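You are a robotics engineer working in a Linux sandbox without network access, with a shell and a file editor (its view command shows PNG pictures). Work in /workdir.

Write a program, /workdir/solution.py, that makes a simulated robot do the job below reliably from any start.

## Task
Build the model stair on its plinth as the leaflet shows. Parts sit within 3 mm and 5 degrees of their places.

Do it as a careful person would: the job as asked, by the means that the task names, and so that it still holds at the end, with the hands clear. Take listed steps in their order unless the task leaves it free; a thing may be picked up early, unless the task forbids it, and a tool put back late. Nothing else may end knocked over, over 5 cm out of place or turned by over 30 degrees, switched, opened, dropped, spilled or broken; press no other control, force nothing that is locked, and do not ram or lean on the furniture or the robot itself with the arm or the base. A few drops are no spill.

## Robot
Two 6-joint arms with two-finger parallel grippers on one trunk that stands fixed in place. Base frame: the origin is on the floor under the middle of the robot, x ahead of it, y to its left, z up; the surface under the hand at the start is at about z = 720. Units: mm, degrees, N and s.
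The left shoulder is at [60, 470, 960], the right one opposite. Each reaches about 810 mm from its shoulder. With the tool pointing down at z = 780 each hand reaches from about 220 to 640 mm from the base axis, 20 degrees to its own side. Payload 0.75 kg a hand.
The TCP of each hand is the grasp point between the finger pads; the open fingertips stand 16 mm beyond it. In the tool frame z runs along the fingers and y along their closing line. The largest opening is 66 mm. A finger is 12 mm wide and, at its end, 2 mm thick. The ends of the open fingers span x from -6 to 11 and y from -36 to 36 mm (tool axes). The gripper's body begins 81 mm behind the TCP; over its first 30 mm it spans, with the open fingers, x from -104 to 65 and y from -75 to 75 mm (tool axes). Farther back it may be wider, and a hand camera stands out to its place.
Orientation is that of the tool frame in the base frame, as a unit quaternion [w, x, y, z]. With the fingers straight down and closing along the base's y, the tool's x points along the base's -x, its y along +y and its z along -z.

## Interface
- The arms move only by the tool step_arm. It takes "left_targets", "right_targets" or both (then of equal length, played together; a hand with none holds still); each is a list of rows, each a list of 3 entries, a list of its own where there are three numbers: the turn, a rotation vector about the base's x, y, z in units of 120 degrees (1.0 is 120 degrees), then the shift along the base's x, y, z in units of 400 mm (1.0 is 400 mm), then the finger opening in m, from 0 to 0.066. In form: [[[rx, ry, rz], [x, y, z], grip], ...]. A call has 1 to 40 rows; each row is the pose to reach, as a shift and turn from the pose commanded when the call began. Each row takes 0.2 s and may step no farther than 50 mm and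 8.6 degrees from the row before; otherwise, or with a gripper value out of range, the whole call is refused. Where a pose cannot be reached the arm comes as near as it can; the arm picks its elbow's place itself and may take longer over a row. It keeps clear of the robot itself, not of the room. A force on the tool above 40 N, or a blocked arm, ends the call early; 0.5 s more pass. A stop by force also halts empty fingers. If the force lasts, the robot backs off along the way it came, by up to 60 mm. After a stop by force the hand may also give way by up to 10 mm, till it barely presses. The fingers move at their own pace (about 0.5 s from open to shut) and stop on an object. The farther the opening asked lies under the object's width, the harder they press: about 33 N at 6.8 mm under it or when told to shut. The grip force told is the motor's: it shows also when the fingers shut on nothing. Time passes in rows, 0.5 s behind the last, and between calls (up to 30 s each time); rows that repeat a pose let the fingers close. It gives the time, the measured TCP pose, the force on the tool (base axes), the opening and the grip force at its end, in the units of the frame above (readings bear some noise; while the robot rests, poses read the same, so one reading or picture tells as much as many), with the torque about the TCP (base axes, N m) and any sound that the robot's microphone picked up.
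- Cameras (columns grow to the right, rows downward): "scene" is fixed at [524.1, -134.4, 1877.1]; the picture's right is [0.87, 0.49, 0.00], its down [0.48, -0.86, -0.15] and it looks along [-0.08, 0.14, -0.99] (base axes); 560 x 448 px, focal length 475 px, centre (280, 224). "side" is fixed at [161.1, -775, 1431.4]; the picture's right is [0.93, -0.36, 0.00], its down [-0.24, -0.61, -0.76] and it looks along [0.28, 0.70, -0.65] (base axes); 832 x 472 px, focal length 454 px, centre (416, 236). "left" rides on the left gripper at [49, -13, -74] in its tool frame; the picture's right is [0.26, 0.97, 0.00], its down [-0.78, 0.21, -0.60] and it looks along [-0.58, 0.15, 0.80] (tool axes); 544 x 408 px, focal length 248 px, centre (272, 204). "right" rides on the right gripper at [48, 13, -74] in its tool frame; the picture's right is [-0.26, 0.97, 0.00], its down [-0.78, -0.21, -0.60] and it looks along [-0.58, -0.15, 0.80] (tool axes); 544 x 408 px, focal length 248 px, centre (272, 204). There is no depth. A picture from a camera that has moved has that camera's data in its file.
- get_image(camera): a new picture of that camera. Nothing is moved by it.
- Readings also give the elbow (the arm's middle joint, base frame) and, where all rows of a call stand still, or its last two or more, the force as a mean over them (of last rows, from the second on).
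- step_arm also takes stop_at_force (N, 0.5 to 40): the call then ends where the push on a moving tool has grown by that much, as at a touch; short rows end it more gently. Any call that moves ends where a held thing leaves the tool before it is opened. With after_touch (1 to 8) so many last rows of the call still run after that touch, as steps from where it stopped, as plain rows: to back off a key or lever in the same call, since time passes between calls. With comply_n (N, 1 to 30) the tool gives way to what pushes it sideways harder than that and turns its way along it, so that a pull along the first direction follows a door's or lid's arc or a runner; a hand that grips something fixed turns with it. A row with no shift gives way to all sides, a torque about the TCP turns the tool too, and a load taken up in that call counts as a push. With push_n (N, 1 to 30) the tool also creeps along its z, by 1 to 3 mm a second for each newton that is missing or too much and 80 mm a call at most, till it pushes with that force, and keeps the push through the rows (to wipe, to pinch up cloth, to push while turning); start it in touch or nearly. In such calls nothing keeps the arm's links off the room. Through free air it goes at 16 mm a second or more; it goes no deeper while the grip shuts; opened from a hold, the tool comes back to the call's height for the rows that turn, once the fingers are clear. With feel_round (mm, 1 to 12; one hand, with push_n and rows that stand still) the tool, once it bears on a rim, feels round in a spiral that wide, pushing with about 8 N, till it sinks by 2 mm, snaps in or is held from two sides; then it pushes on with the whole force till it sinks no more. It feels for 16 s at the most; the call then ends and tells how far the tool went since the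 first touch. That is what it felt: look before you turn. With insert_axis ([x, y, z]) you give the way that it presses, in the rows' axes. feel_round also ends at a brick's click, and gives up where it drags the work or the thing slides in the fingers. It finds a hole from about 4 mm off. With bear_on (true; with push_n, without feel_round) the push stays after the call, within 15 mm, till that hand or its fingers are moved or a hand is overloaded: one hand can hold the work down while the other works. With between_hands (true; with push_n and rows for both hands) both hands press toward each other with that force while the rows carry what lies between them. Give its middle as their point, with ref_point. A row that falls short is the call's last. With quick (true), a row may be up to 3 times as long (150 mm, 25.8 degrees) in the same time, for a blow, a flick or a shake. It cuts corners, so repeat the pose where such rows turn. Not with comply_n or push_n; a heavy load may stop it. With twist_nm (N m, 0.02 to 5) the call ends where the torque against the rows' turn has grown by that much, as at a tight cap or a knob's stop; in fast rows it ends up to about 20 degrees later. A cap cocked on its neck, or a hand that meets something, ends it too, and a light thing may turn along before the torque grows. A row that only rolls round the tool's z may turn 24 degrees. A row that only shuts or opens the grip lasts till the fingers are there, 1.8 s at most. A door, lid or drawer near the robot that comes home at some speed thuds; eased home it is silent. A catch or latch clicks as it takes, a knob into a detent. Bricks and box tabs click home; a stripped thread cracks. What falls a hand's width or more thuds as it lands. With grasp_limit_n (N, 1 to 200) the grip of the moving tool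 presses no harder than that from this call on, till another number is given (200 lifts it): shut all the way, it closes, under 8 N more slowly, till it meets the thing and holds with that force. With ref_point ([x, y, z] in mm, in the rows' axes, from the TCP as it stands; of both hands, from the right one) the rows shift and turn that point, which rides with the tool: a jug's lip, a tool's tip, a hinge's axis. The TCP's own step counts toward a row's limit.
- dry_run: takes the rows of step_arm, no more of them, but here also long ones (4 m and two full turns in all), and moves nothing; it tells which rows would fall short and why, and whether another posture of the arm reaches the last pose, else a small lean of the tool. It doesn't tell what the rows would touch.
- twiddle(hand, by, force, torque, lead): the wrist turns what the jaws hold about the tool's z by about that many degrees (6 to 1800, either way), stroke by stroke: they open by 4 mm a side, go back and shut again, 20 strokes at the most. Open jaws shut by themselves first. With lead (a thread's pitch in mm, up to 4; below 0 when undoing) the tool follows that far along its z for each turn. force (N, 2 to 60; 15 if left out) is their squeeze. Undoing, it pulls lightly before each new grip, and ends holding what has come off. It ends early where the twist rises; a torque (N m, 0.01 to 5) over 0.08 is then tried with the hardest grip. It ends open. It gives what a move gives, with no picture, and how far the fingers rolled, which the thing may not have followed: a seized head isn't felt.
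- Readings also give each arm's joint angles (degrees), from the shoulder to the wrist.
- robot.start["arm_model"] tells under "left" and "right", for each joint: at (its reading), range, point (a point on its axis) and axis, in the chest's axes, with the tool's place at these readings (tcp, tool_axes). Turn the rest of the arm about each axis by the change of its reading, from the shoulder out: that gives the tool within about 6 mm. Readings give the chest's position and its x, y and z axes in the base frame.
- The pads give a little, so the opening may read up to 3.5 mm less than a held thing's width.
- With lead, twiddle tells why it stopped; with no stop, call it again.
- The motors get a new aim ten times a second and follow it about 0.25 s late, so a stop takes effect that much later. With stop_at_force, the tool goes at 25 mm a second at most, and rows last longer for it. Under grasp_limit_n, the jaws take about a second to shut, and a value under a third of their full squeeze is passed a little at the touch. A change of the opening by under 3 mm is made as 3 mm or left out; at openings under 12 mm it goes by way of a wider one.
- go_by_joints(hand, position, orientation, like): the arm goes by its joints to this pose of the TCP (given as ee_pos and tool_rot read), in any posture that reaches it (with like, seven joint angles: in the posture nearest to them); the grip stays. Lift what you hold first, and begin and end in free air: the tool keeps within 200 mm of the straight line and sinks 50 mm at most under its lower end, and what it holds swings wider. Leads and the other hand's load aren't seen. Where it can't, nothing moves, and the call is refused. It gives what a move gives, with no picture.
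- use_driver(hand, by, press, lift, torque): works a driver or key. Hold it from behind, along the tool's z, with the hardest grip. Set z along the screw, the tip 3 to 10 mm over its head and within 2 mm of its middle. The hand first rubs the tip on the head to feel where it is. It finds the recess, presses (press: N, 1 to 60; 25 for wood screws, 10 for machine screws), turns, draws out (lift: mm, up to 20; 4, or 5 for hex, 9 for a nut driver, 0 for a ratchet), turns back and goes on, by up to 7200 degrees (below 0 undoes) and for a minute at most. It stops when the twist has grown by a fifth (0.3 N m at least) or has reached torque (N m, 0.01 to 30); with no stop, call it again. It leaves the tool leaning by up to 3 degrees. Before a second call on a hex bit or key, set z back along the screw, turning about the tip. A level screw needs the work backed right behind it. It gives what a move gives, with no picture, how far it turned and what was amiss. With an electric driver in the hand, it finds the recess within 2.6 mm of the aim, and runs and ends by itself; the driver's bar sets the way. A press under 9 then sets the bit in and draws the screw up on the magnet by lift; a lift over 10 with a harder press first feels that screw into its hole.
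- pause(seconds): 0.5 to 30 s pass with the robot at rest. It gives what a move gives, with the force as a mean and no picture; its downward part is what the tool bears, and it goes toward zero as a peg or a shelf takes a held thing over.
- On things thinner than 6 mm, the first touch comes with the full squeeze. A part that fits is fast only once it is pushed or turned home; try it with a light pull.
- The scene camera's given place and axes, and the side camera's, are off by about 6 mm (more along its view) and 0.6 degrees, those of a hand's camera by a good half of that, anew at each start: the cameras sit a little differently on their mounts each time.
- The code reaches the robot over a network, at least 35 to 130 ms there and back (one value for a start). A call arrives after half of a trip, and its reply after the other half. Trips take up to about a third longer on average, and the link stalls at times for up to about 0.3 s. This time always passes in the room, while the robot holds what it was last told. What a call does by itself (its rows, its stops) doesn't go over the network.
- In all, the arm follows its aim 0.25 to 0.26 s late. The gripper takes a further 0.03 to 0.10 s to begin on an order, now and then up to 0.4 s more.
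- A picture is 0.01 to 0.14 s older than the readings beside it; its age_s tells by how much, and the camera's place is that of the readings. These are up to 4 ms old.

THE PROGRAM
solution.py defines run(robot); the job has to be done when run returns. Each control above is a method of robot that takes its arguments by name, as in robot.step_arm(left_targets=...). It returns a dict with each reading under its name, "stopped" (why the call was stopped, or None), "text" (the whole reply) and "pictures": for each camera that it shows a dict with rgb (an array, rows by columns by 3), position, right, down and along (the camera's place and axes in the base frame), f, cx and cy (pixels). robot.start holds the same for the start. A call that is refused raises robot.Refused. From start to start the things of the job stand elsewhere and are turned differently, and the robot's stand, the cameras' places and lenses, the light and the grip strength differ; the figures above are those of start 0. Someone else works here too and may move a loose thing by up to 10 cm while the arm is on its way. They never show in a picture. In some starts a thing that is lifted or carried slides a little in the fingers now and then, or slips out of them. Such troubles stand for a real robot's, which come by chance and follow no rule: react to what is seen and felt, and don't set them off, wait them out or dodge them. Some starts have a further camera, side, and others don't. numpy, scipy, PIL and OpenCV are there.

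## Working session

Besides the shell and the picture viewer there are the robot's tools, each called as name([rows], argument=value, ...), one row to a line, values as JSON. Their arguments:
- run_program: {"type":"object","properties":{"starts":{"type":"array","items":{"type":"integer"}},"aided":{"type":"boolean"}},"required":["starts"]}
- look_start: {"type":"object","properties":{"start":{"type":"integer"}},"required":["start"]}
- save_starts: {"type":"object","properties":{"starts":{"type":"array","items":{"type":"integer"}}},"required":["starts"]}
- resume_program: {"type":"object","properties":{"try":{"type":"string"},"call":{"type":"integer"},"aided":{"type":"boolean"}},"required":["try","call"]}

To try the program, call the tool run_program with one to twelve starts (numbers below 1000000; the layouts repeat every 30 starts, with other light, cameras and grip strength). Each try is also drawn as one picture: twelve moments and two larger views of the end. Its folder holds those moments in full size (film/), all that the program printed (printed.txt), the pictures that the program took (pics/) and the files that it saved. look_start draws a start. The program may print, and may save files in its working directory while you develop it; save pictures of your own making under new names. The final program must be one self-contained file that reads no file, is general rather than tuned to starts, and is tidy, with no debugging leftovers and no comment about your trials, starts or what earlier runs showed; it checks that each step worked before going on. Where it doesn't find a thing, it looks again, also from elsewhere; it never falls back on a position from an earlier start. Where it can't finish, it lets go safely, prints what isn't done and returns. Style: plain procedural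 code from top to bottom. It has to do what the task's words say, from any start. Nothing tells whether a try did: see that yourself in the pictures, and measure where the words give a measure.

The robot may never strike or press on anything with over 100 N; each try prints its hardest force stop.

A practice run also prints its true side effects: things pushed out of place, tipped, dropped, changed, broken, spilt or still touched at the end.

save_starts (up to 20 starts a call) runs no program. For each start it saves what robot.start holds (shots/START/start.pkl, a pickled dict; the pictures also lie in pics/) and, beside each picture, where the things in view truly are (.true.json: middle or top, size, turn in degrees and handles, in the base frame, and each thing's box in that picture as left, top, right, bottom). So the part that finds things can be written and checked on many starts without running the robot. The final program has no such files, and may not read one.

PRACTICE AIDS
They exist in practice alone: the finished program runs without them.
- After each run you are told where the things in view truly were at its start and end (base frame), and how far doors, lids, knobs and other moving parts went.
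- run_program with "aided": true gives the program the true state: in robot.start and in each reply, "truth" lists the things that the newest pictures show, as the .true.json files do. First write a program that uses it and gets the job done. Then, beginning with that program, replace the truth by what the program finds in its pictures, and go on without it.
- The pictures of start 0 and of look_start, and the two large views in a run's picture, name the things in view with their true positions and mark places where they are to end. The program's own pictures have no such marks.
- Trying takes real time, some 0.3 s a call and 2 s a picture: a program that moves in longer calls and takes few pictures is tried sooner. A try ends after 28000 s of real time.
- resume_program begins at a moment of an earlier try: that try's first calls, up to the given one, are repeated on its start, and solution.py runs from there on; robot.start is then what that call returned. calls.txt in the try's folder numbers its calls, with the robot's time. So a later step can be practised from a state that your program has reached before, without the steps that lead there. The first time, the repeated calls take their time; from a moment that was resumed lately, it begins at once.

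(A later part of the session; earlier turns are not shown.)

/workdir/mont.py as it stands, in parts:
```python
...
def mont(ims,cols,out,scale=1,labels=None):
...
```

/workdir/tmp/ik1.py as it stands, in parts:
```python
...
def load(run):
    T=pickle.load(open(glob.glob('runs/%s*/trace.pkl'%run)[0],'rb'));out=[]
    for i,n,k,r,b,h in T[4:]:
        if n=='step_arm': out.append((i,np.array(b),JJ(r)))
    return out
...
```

```bash
cd /workdir && cat mont.py; ls runs/050_start151/pics | grep png | tail -130 | tr '\n' ' '; awk '$2>1000' runs/050_start151/calls.txt | awk '{printf "%s:%s:%s ", $1,$2,substr($4,1,1)}' | head -c 5000
```

```text
import sys,numpy as np,cv2
from PIL import Image
def mont(ims,cols,out,scale=1,labels=None):
    ims=[cv2.resize(np.ascontiguousarray(i),None,fx=scale,fy=scale,interpolation=cv2.INTER_CUBIC) if scale!=1 else np.ascontiguousarray(i).copy() for i in ims]
    H=max(i.shape[0] for i in ims);W=max(i.shape[1] for i in ims)
    rows=(len(ims)+cols-1)//cols
    M=np.zeros((H*rows,W*cols,3),np.uint8)
    for k,i in enumerate(ims):
        if labels: cv2.putText(i,str(labels[k]),(4,16),0,.55,(255,255,0),2)
        M[k//cols*H:k//cols*H+i.shape[0],k%cols*W:k%cols*W+i.shape[1]]=i
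    Image.fromarray(M).save(out)
if __name__=='__main__':
    cols=int(sys.argv[1]);scale=float(sys.argv[2]);rot=sys.argv[3]=='r'
    fs=sys.argv[4:]
    ims=[np.array(Image.open(f).convert('RGB')) for f in fs]
    if rot: ims=[i[::-1,::-1] for i in ims]
    mont(ims,cols,'/workdir/tmp/a.png',scale,[f.split('/')[-1][:-4] for f in fs])
506_right.png 508_left.png 509_right.png 511_left.png 512_right.png 514_left.png 515_right.png 517_left.png 518_right.png 520_left.png 521_right.png 523_left.png 524_right.png 527_left.png 528_right.png 530_left.png 531_right.png 533_left.png 534_right.png 538_left.png 539_right.png 542_left.png 545_left.png 546_left.png 547_right.png 549_left.png 552_left.png 555_left.png 557_left.png 567_left.png 568_right.png 570_left.png 571_right.png 574_left.png 575_right.png 579_left.png 580_right.png 584_left.png 586_left.png 589_left.png 593_left.png 603_left.png 604_right.png 606_left.png 607_right.png 610_left.png 611_right.png 615_left.png 616_right.png 622_left.png 624_left.png 631_left.png 634_left.png 635_right.png 637_left.png 638_right.png 641_left.png 642_right.png 646_left.png 647_right.png 648_left.png 649_right.png 652_right.png 656_left.png 659_left.png 662_left.png 667_left.png 669_left.png 672_right.png 674_right.png 680_right.png 685_right.png 688_left.png 690_left.png 698_left.png 703_left.png 704_right.png 706_left.png 707_right.png 711_left.png 712_right.png 714_left.png 715_right.png 719_left.png 720_right.png 721_left.png 722_right.png 726_right.png 728_right.png 730_scene.png 732_left.png 734_left.png 737_right.png 739_right.png 742_left.png 744_left.png 746_left.png 749_left.png 751_left.png 753_left.png 755_left.png 757_left.png 759_scene.png 761_left.png 763_left.png 765_left.png 767_left.png 771_right.png 775_left.png 778_right.png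 780_right.png 784_left.png 786_left.png 788_left.png 790_scene.png 792_left.png 794_left.png 796_left.png 799_right.png 801_right.png 804_left.png 806_left.png 808_left.png 812_right.png 814_right.png 817_left.png 819_left.png 822_right.png 825_left.png 827_left.png 509:1001.8:s 510:1003.4:s 511:1005.2:s 512:1006.9:s 513:1008.6:s 514:1010.5:s 515:1011.9:s 516:1020.7:s 517:1020.9:g 518:1021.1:g 519:1024.6:s 520:1024.8:g 521:1025.0:g 522:1027.4:s 523:1029.5:s 524:1029.6:g 525:1029.8:g 526:1031.5:s 527:1034.1:s 528:1035.6:s 529:1035.8:g 530:1035.9:g 531:1044.4:s 532:1048.1:s 533:1049.6:s 534:1049.8:g 535:1057.4:s 536:1057.6:g 537:1060.0:s 538:1064.7:s 539:1064.9:g 540:1067.9:s 541:1069.5:s 542:1071.2:s 543:1071.4:g 544:1073.3:s 545:1075.2:s 546:1076.9:s 547:1078.5:s 548:1080.2:s 549:1081.9:s 550:1083.4:s 551:1093.2:s 552:1093.3:g 553:1093.5:g 554:1097.5:s 555:1097.7:g 556:1097.8:g 557:1100.7:s 558:1102.9:s 559:1103.1:g 560:1103.2:g 561:1104.9:s 562:1107.6:s 563:1109.0:s 564:1109.2:g 565:1109.3:g 566:1120.0:s 567:1121.5:s 568:1130.5:s 569:1134.1:s 570:1134.3:g 571:1136.5:s 572:1136.6:g 573:1138.5:s 574:1140.3:s 575:1142.1:s 576:1143.7:s 577:1145.2:s 578:1148.5:s 579:1148.6:g 580:1151.5:s 581:1158.5:s 582:1158.7:g 583:1158.8:g 584:1162.1:s 585:1162.3:g 586:1162.5:g 587:1165.2:s 588:1167.2:s 589:1167.4:g 590:1167.5:g 591:1169.0:s 592:1171.7:s 593:1173.2:s 594:1173.4:g 595:1173.5:g 596:1174.5:g 597:1174.8:g 598:1183.3:s 599:1186.0:s 600:1186.2:g 601:1195.4:s 602:1200.6:s 603:1200.7:g 604:1206.5:s 605:1211.0:s 606:1211.1:g 607:1213.8:s 608:1215.6:s 609:1215.7:g 610:1217.5:s 611:1219.2:s 612:1220.6:s 613:1222.9:s 614:1223.0:g 615:1232.5:s 616:1232.6:g 617:1234.0:s 618:1241.3:s 619:1241.4:g 620:1244.4:s 621:1244.5:g 622:1246.4:s 623:1248.0:s 624:1249.5:s 625:1251.4:s 626:1254.1:s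 627:1254.3:g 628:1263.4:s 629:1273.3:s 630:1278.0:s 631:1278.1:g 632:1279.5:s 633:1284.0:s 634:1284.2:g 635:1286.7:s 636:1286.9:g 637:1288.7:s 638:1290.4:s 639:1292.0:s 640:1293.7:s 641:1295.2:s 642:1296.6:s 643:1299.3:s 644:1299.5:g 645:1307.5:s 646:1314.8:s 647:1317.4:s 648:1323.2:s 649:1323.3:g 650:1323.5:g 651:1326.7:s 652:1326.8:g 653:1327.0:g 654:1329.5:s 655:1331.4:s 656:1331.5:g 657:1331.7:g 658:1333.6:s 659:1333.7:g 660:1333.9:g 661:1335.5:s 662:1338.2:s 663:1339.8:s 664:1340.0:g 665:1340.1:g 666:1341.1:g 667:1341.5:g 668:1350.0:s 669:1358.9:s 670:1362.0:s 671:1362.1:g 672:1367.9:s 673:1368.0:g 674:1375.0:s 675:1375.2:g 676:1380.2:s 677:1380.6:g 678:1386.3:s 679:1386.5:g 680:1394.5:s 681:1403.1:s 682:1403.2:g 683:1410.7:s 684:1410.8:g 685:1422.7:s 686:1429.1:s 687:1429.2:g 688:1437.8:s 689:1438.0:g 690:1446.7:s 691:1446.9:g 692:1452.3:s 693:1452.5:g 694:1459.3:s 695:1459.4:g 696:1463.3:s 697:1463.5:g 698:1483.5:s 699:1483.7:g 700:1516.5:s 701:1516.7:g 702:1523.1:s 703:1523.3:g 704:1529.5:s 705:1529.7:g 706:1533.5:s 707:1533.7:g 708:1539.8:s 709:1540.0:g 710:1546.6:s 711:1546.7:g 712:1554.0:s 713:1562.8:s 714:1565.0:s 715:1565.1:g 716:1574.9:s 717:1577.1:s 718:1583.9:s 719:1584.0:g 720:1592.1:s 721:1596.1:s 722:1596.3:g 723:1602.2:s 724:1602.3:g 725:1609.0:s 726:1613.5:s 727:1613.6:g 728:1618.5:s 729:1618.7:g 730:1624.3:s 731:1624.7:g 732:1630.9:s 733:1631.0:g 734:1638.3:s 735:1638.4:g 736:1643.0:s 737:1643.2:g 738:1648.6:s 739:1648.7:g 740:1655.0:s 741:1659.8:s 742:1659.9:g 743:1668.5:s 744:1668.7:g 745:1683.6:s 746:1690.9:s 747:1691.0:g 748:1702.1:s 749:1702.2:g 750:1709.4:s 751:1709.6:g 752:1717.8:s 753:1723.6:s 754:1723.8:g 755:1729.6:s 756:1729.8:g 757:1737.7:s 758:1743.7:s 759:1743.9:g 760:1748.7:s 761:1748.8:g 762:1758.2:s 763:1761.3:s 764:1761.5:g 765:1767.3:s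 766:1773.1:s 767:1773.3:g 768:1779.1:s 769:1779.2:g 770:1784.5:s 
```

```bash
cd /workdir/runs/050_start151/pics && python3 /workdir/mont.py 4 0.85 r 533_left.png 534_right.png 538_left.png 539_right.png 545_left.png 547_right.png 567_left.png 568_right.png 579_left.png 580_right.png 603_left.png 604_right.png 615_left.png 616_right.png 646_left.png 647_right.png
```

```text
(no output)
```

View /workdir/tmp/a.png

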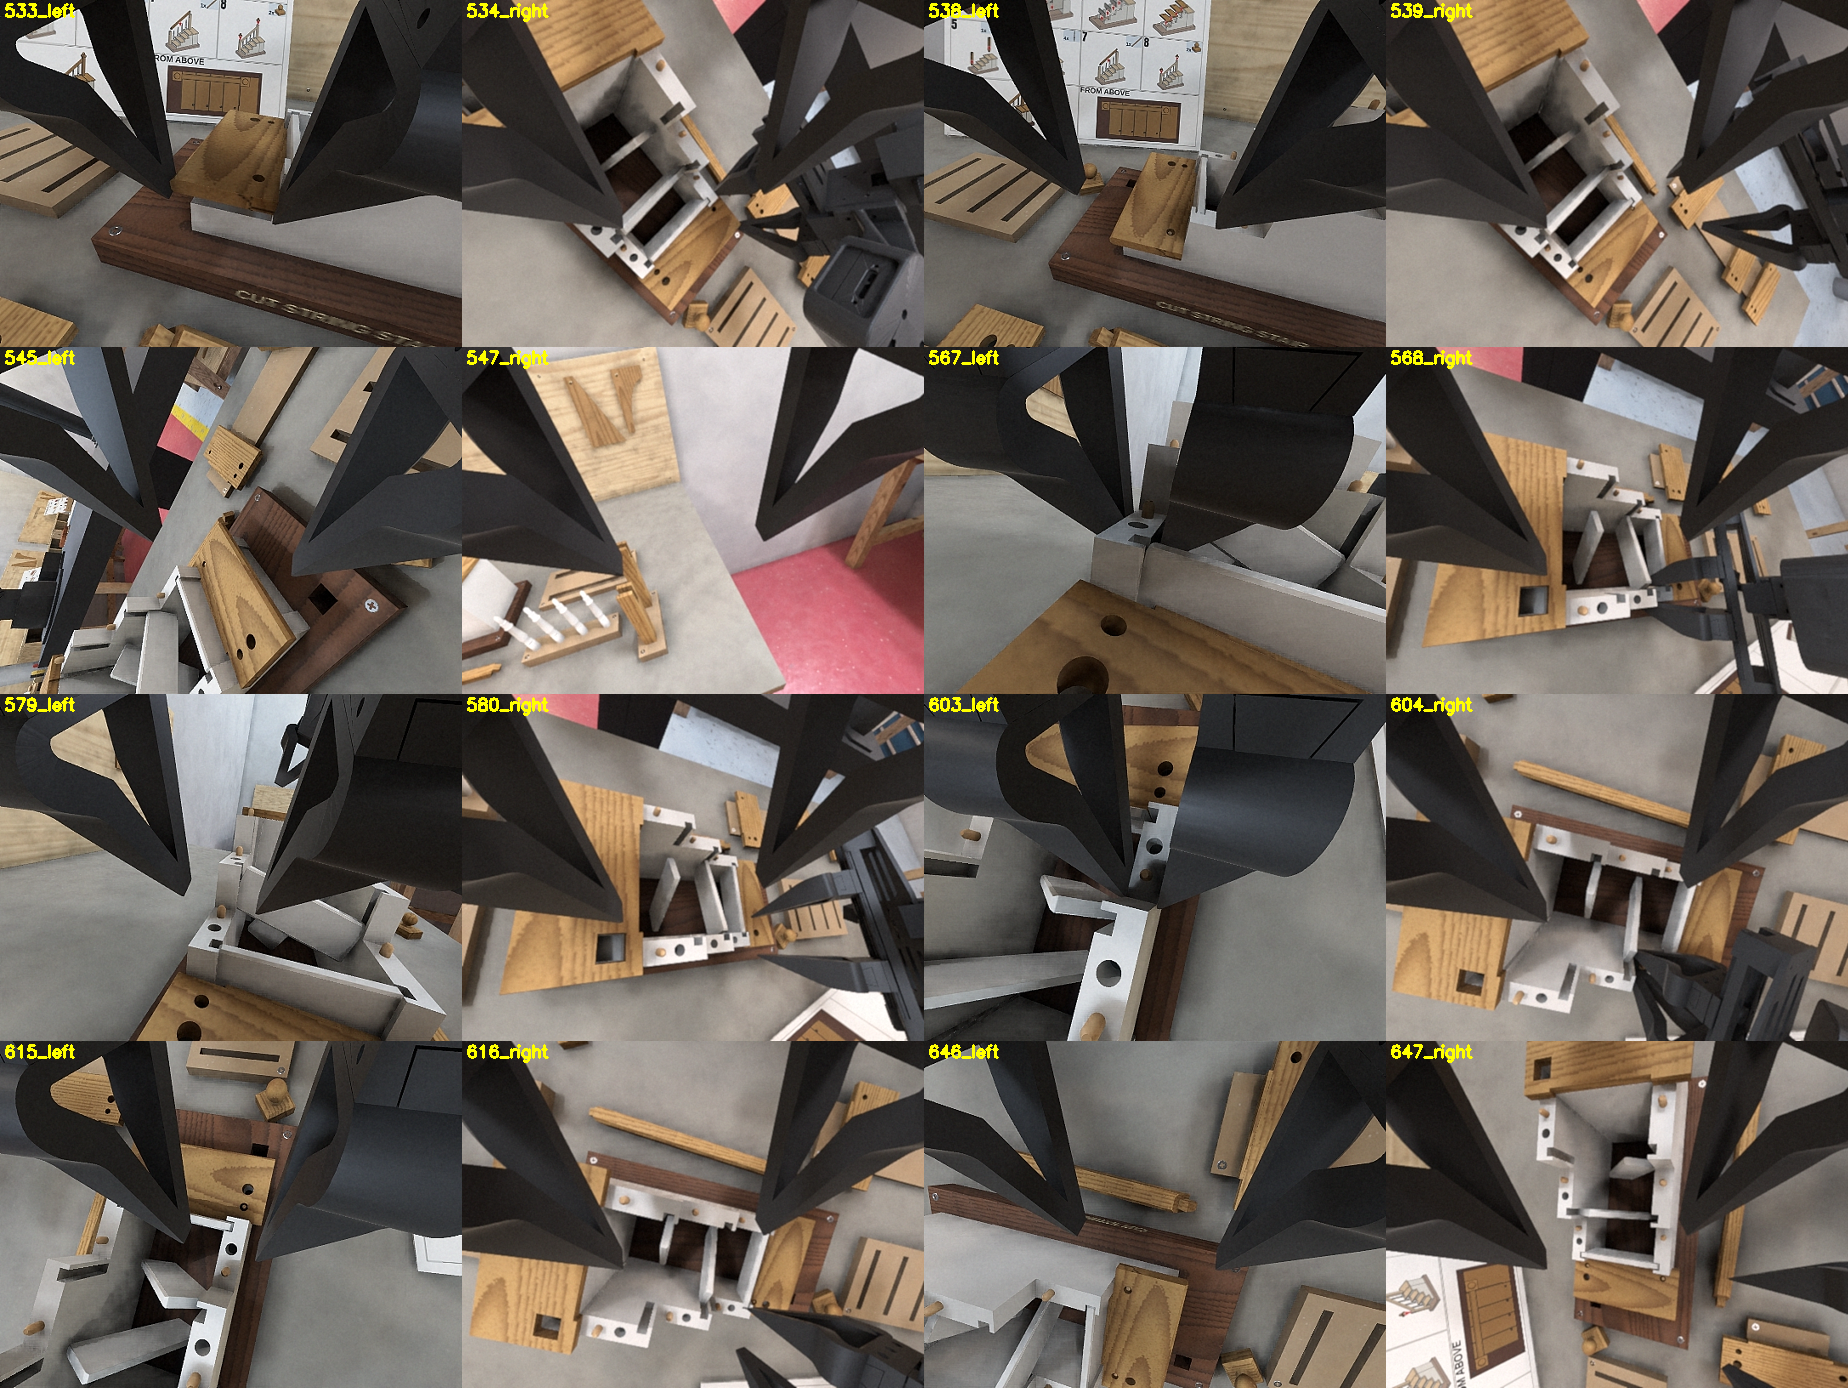

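```bash
cd /workdir/runs/050_start151/pics && ls | grep png | awk -F_ '$1>270 && $1<535' | tr '\n' ' '; python3 - <<'EOF'
import json
print(json.load(open('506_right.json')))
EOF
```

```text
271_left.png 272_right.png 274_left.png 275_right.png 277_left.png 278_right.png 282_left.png 283_right.png 284_left.png 285_right.png 290_left.png 292_left.png 298_left.png 302_left.png 303_right.png 305_left.png 306_right.png 309_left.png 310_right.png 312_left.png 313_right.png 315_left.png 316_right.png 318_left.png 319_right.png 323_left.png 325_right.png 326_left.png 327_right.png 331_left.png 334_left.png 339_left.png 342_left.png 347_left.png 351_left.png 352_right.png 354_left.png 355_right.png 358_left.png 359_right.png 361_left.png 362_right.png 364_left.png 365_right.png 368_left.png 369_right.png 371_left.png 372_right.png 375_left.png 376_right.png 378_left.png 379_right.png 383_left.png 384_right.png 387_right.png 390_right.png 391_left.png 392_right.png 396_left.png 398_left.png 401_left.png 404_left.png 411_left.png 412_right.png 414_left.png 415_right.png 418_left.png 419_right.png 423_left.png 424_right.png 429_left.png 431_left.png 434_left.png 436_left.png 442_left.png 443_right.png 445_left.png 446_right.png 450_left.png 451_right.png 453_left.png 454_right.png 456_left.png 457_right.png 460_left.png 461_right.png 465_left.png 466_right.png 470_left.png 474_left.png 478_left.png 485_left.png 488_left.png 489_right.png 491_left.png 492_right.png 495_left.png 496_right.png 498_left.png 499_right.png 502_left.png 503_right.png 505_left.png 506_right.png 508_left.png 509_right.png 511_left.png 512_right.png 514_left.png 515_right.png 517_left.png 518_right.png 520_left.png 521_right.png 523_left.png 524_right.png 527_left.png 528_right.png 530_left.png 531_right.png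 533_left.png 534_right.png {'position': [544.2, 8.3, 975.0], 'right': [0.7122, -0.5762, -0.401], 'down': [-0.5953, -0.7984, 0.0898], 'along': [-0.3719, 0.1747, -0.9116], 'f': 248.2, 'cx': 272.0, 'cy': 204.0, 'age_s': 0.027}
```

```bash
cd /workdir/runs/050_start151/pics && python3 /workdir/mont.py 4 0.85 r 384_right.png 390_right.png 412_right.png 424_right.png 443_right.png 457_right.png 466_right.png 489_right.png 496_right.png 499_right.png 503_right.png 506_right.png 512_right.png 518_right.png 524_right.png 531_right.png
```

```text
(no output)
```

View /workdir/tmp/a.png

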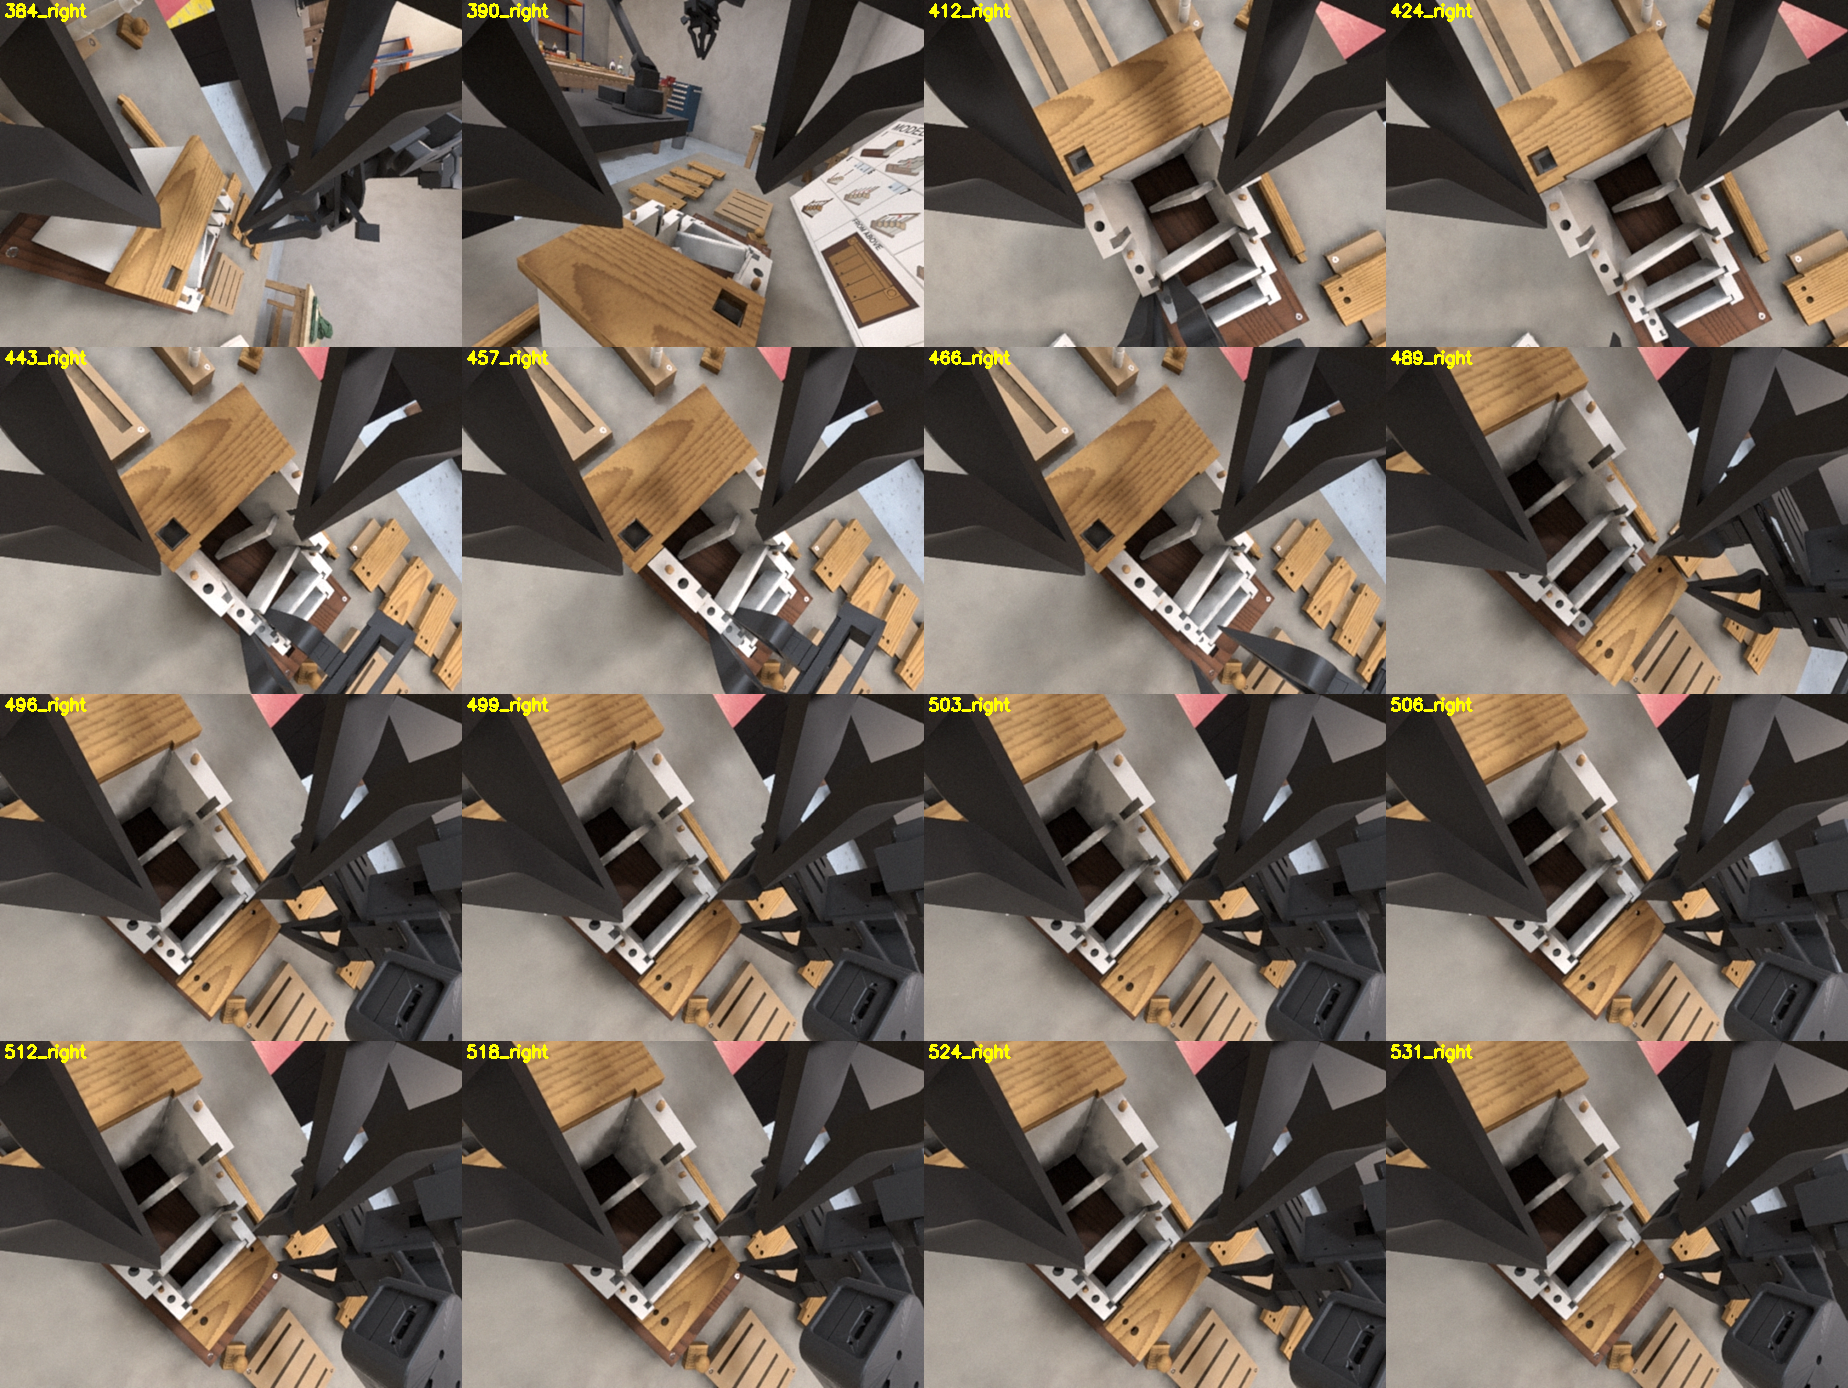

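```bash
cd /workdir/runs/050_start151/pics && ls | grep png | awk -F_ '$1<272' | tr '\n' ' '; python3 /workdir/mont.py 4 0.85 r 272_right.png 278_right.png 283_right.png 285_right.png 303_right.png 313_right.png 319_right.png 323_left.png 325_right.png 326_left.png 352_right.png 351_left.png 365_right.png 372_right.png 379_right.png 378_left.png
```

```text
000_left.png 000_right.png 000_scene.png 000_side.png 007_scene.png 008_scene.png 011_left.png 014_left.png 018_left.png 022_left.png 026_right.png 029_right.png 034_right.png 036_right.png 042_right.png 047_right.png 056_right.png 061_right.png 062_left.png 064_right.png 065_left.png 069_right.png 070_left.png 072_right.png 073_left.png 078_right.png 079_left.png 080_left.png 081_right.png 086_right.png 088_right.png 096_right.png 099_right.png 104_left.png 106_left.png 115_left.png 124_left.png 125_right.png 127_left.png 128_right.png 131_left.png 132_right.png 134_left.png 135_right.png 138_left.png 139_right.png 141_left.png 142_right.png 145_left.png 146_right.png 148_left.png 149_right.png 151_left.png 152_right.png 155_left.png 156_right.png 158_left.png 159_right.png 162_left.png 163_right.png 165_left.png 166_right.png 171_left.png 172_right.png 173_left.png 174_right.png 180_left.png 182_left.png 190_left.png 194_left.png 195_right.png 197_left.png 198_right.png 201_left.png 202_right.png 204_left.png 205_right.png 207_left.png 208_right.png 211_left.png 212_right.png 215_left.png 216_right.png 218_left.png 219_right.png 221_left.png 222_right.png 225_left.png 226_right.png 228_left.png 229_right.png 231_left.png 232_right.png 234_left.png 235_right.png 240_left.png 241_right.png 242_left.png 243_right.png 247_left.png 249_left.png 257_left.png 261_left.png 262_right.png 264_left.png 265_right.png 268_left.png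 269_right.png 271_left.png 
```

View /workdir/tmp/a.png

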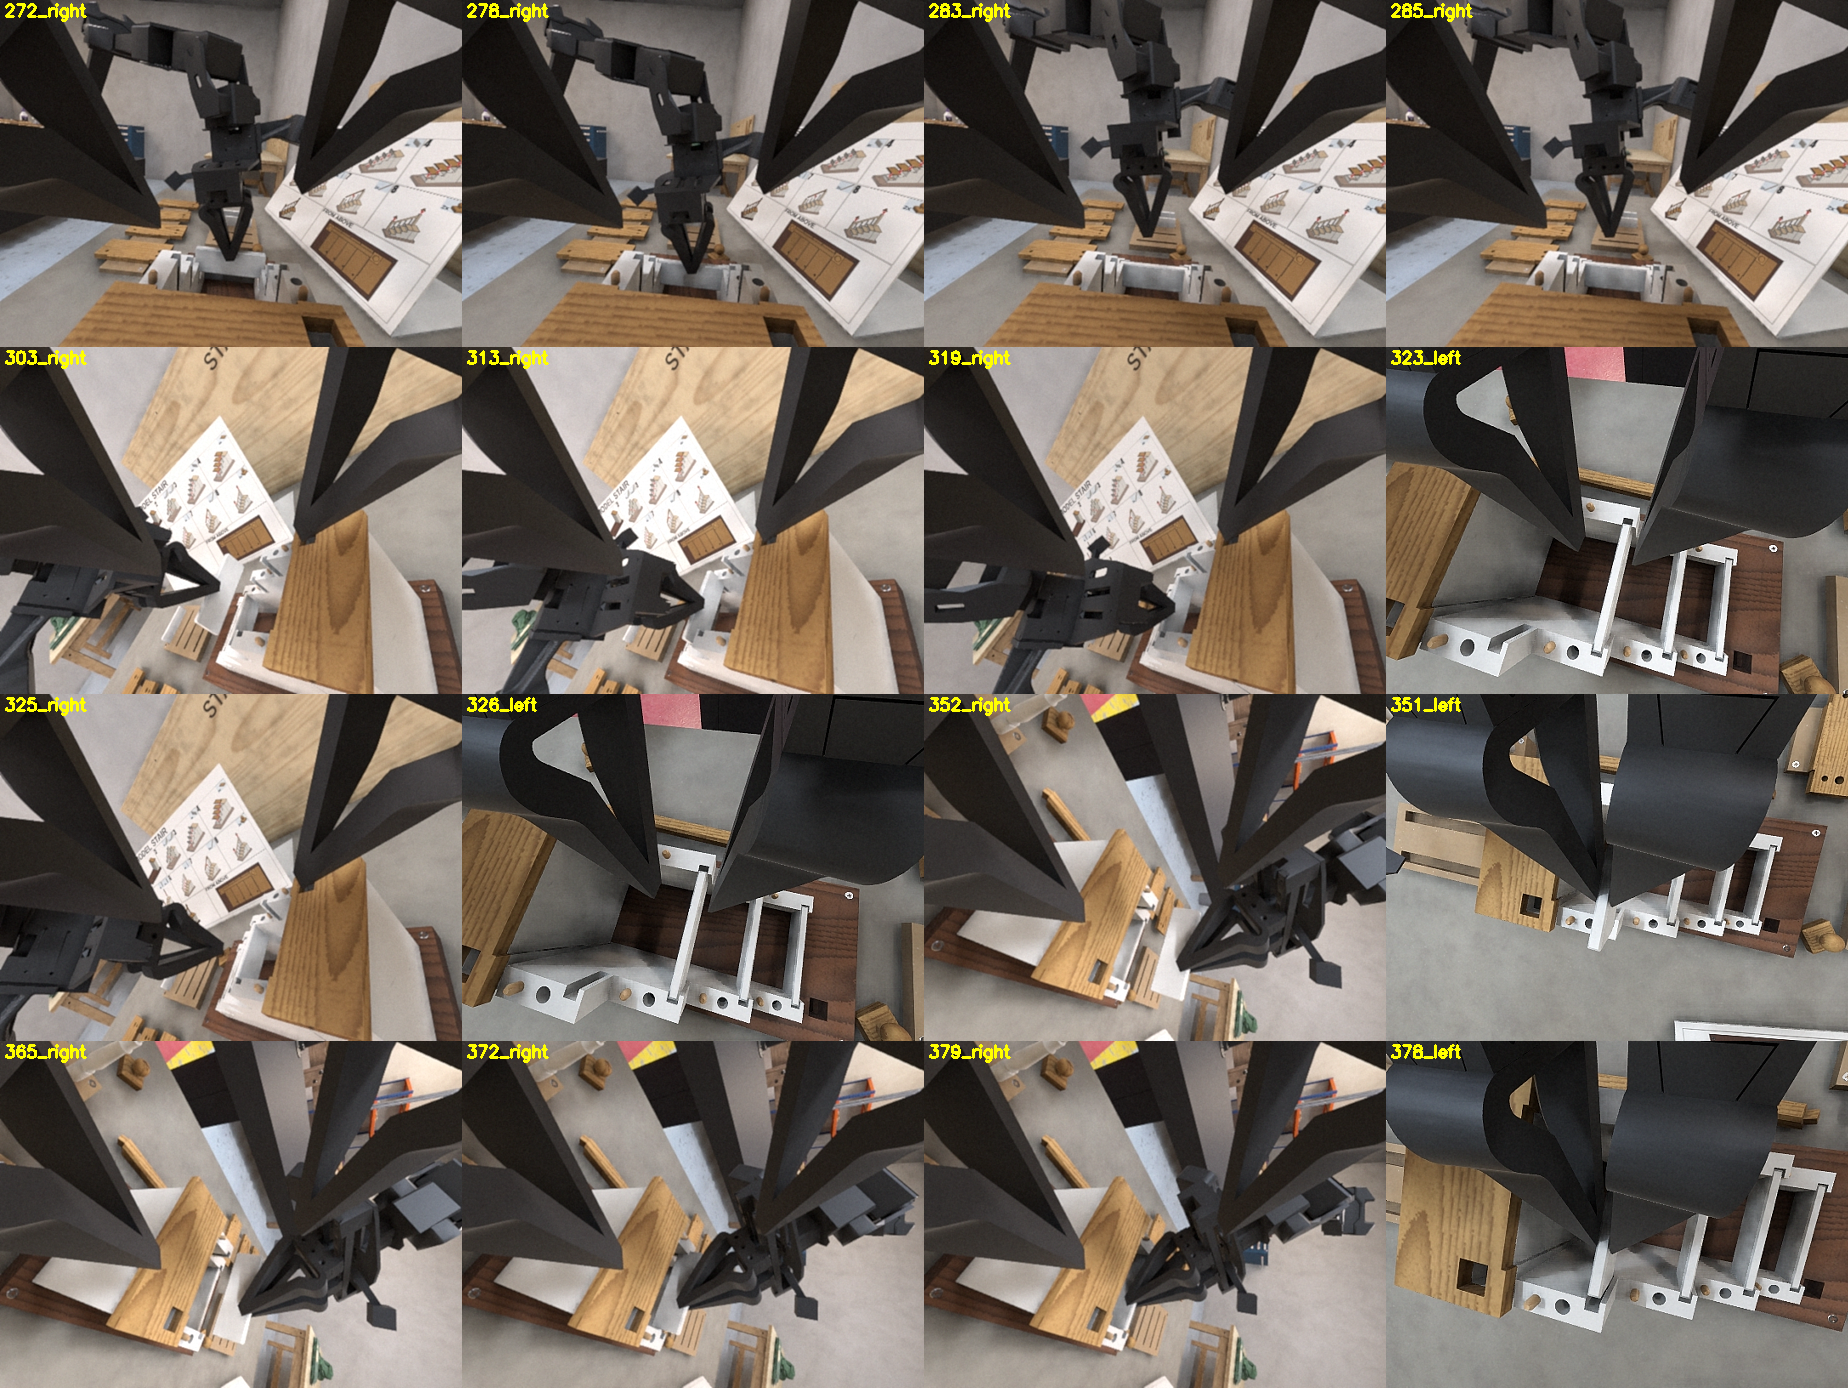

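```bash
cd /workdir/runs/050_start151/pics && python3 - <<'EOF'
import sys; sys.path.insert(0,'/workdir')
from mont import *
fs='354_left 358_left 361_left 364_left 368_left 371_left 375_left 378_left 383_left'.split()
ims=[np.array(Image.open(f+'.png').convert('RGB'))[::-1,::-1][130:400,110:530] for f in fs]
mont(ims,3,'/workdir/tmp/a.png',1.45,fs)
EOF
```

```text
(no output)
```

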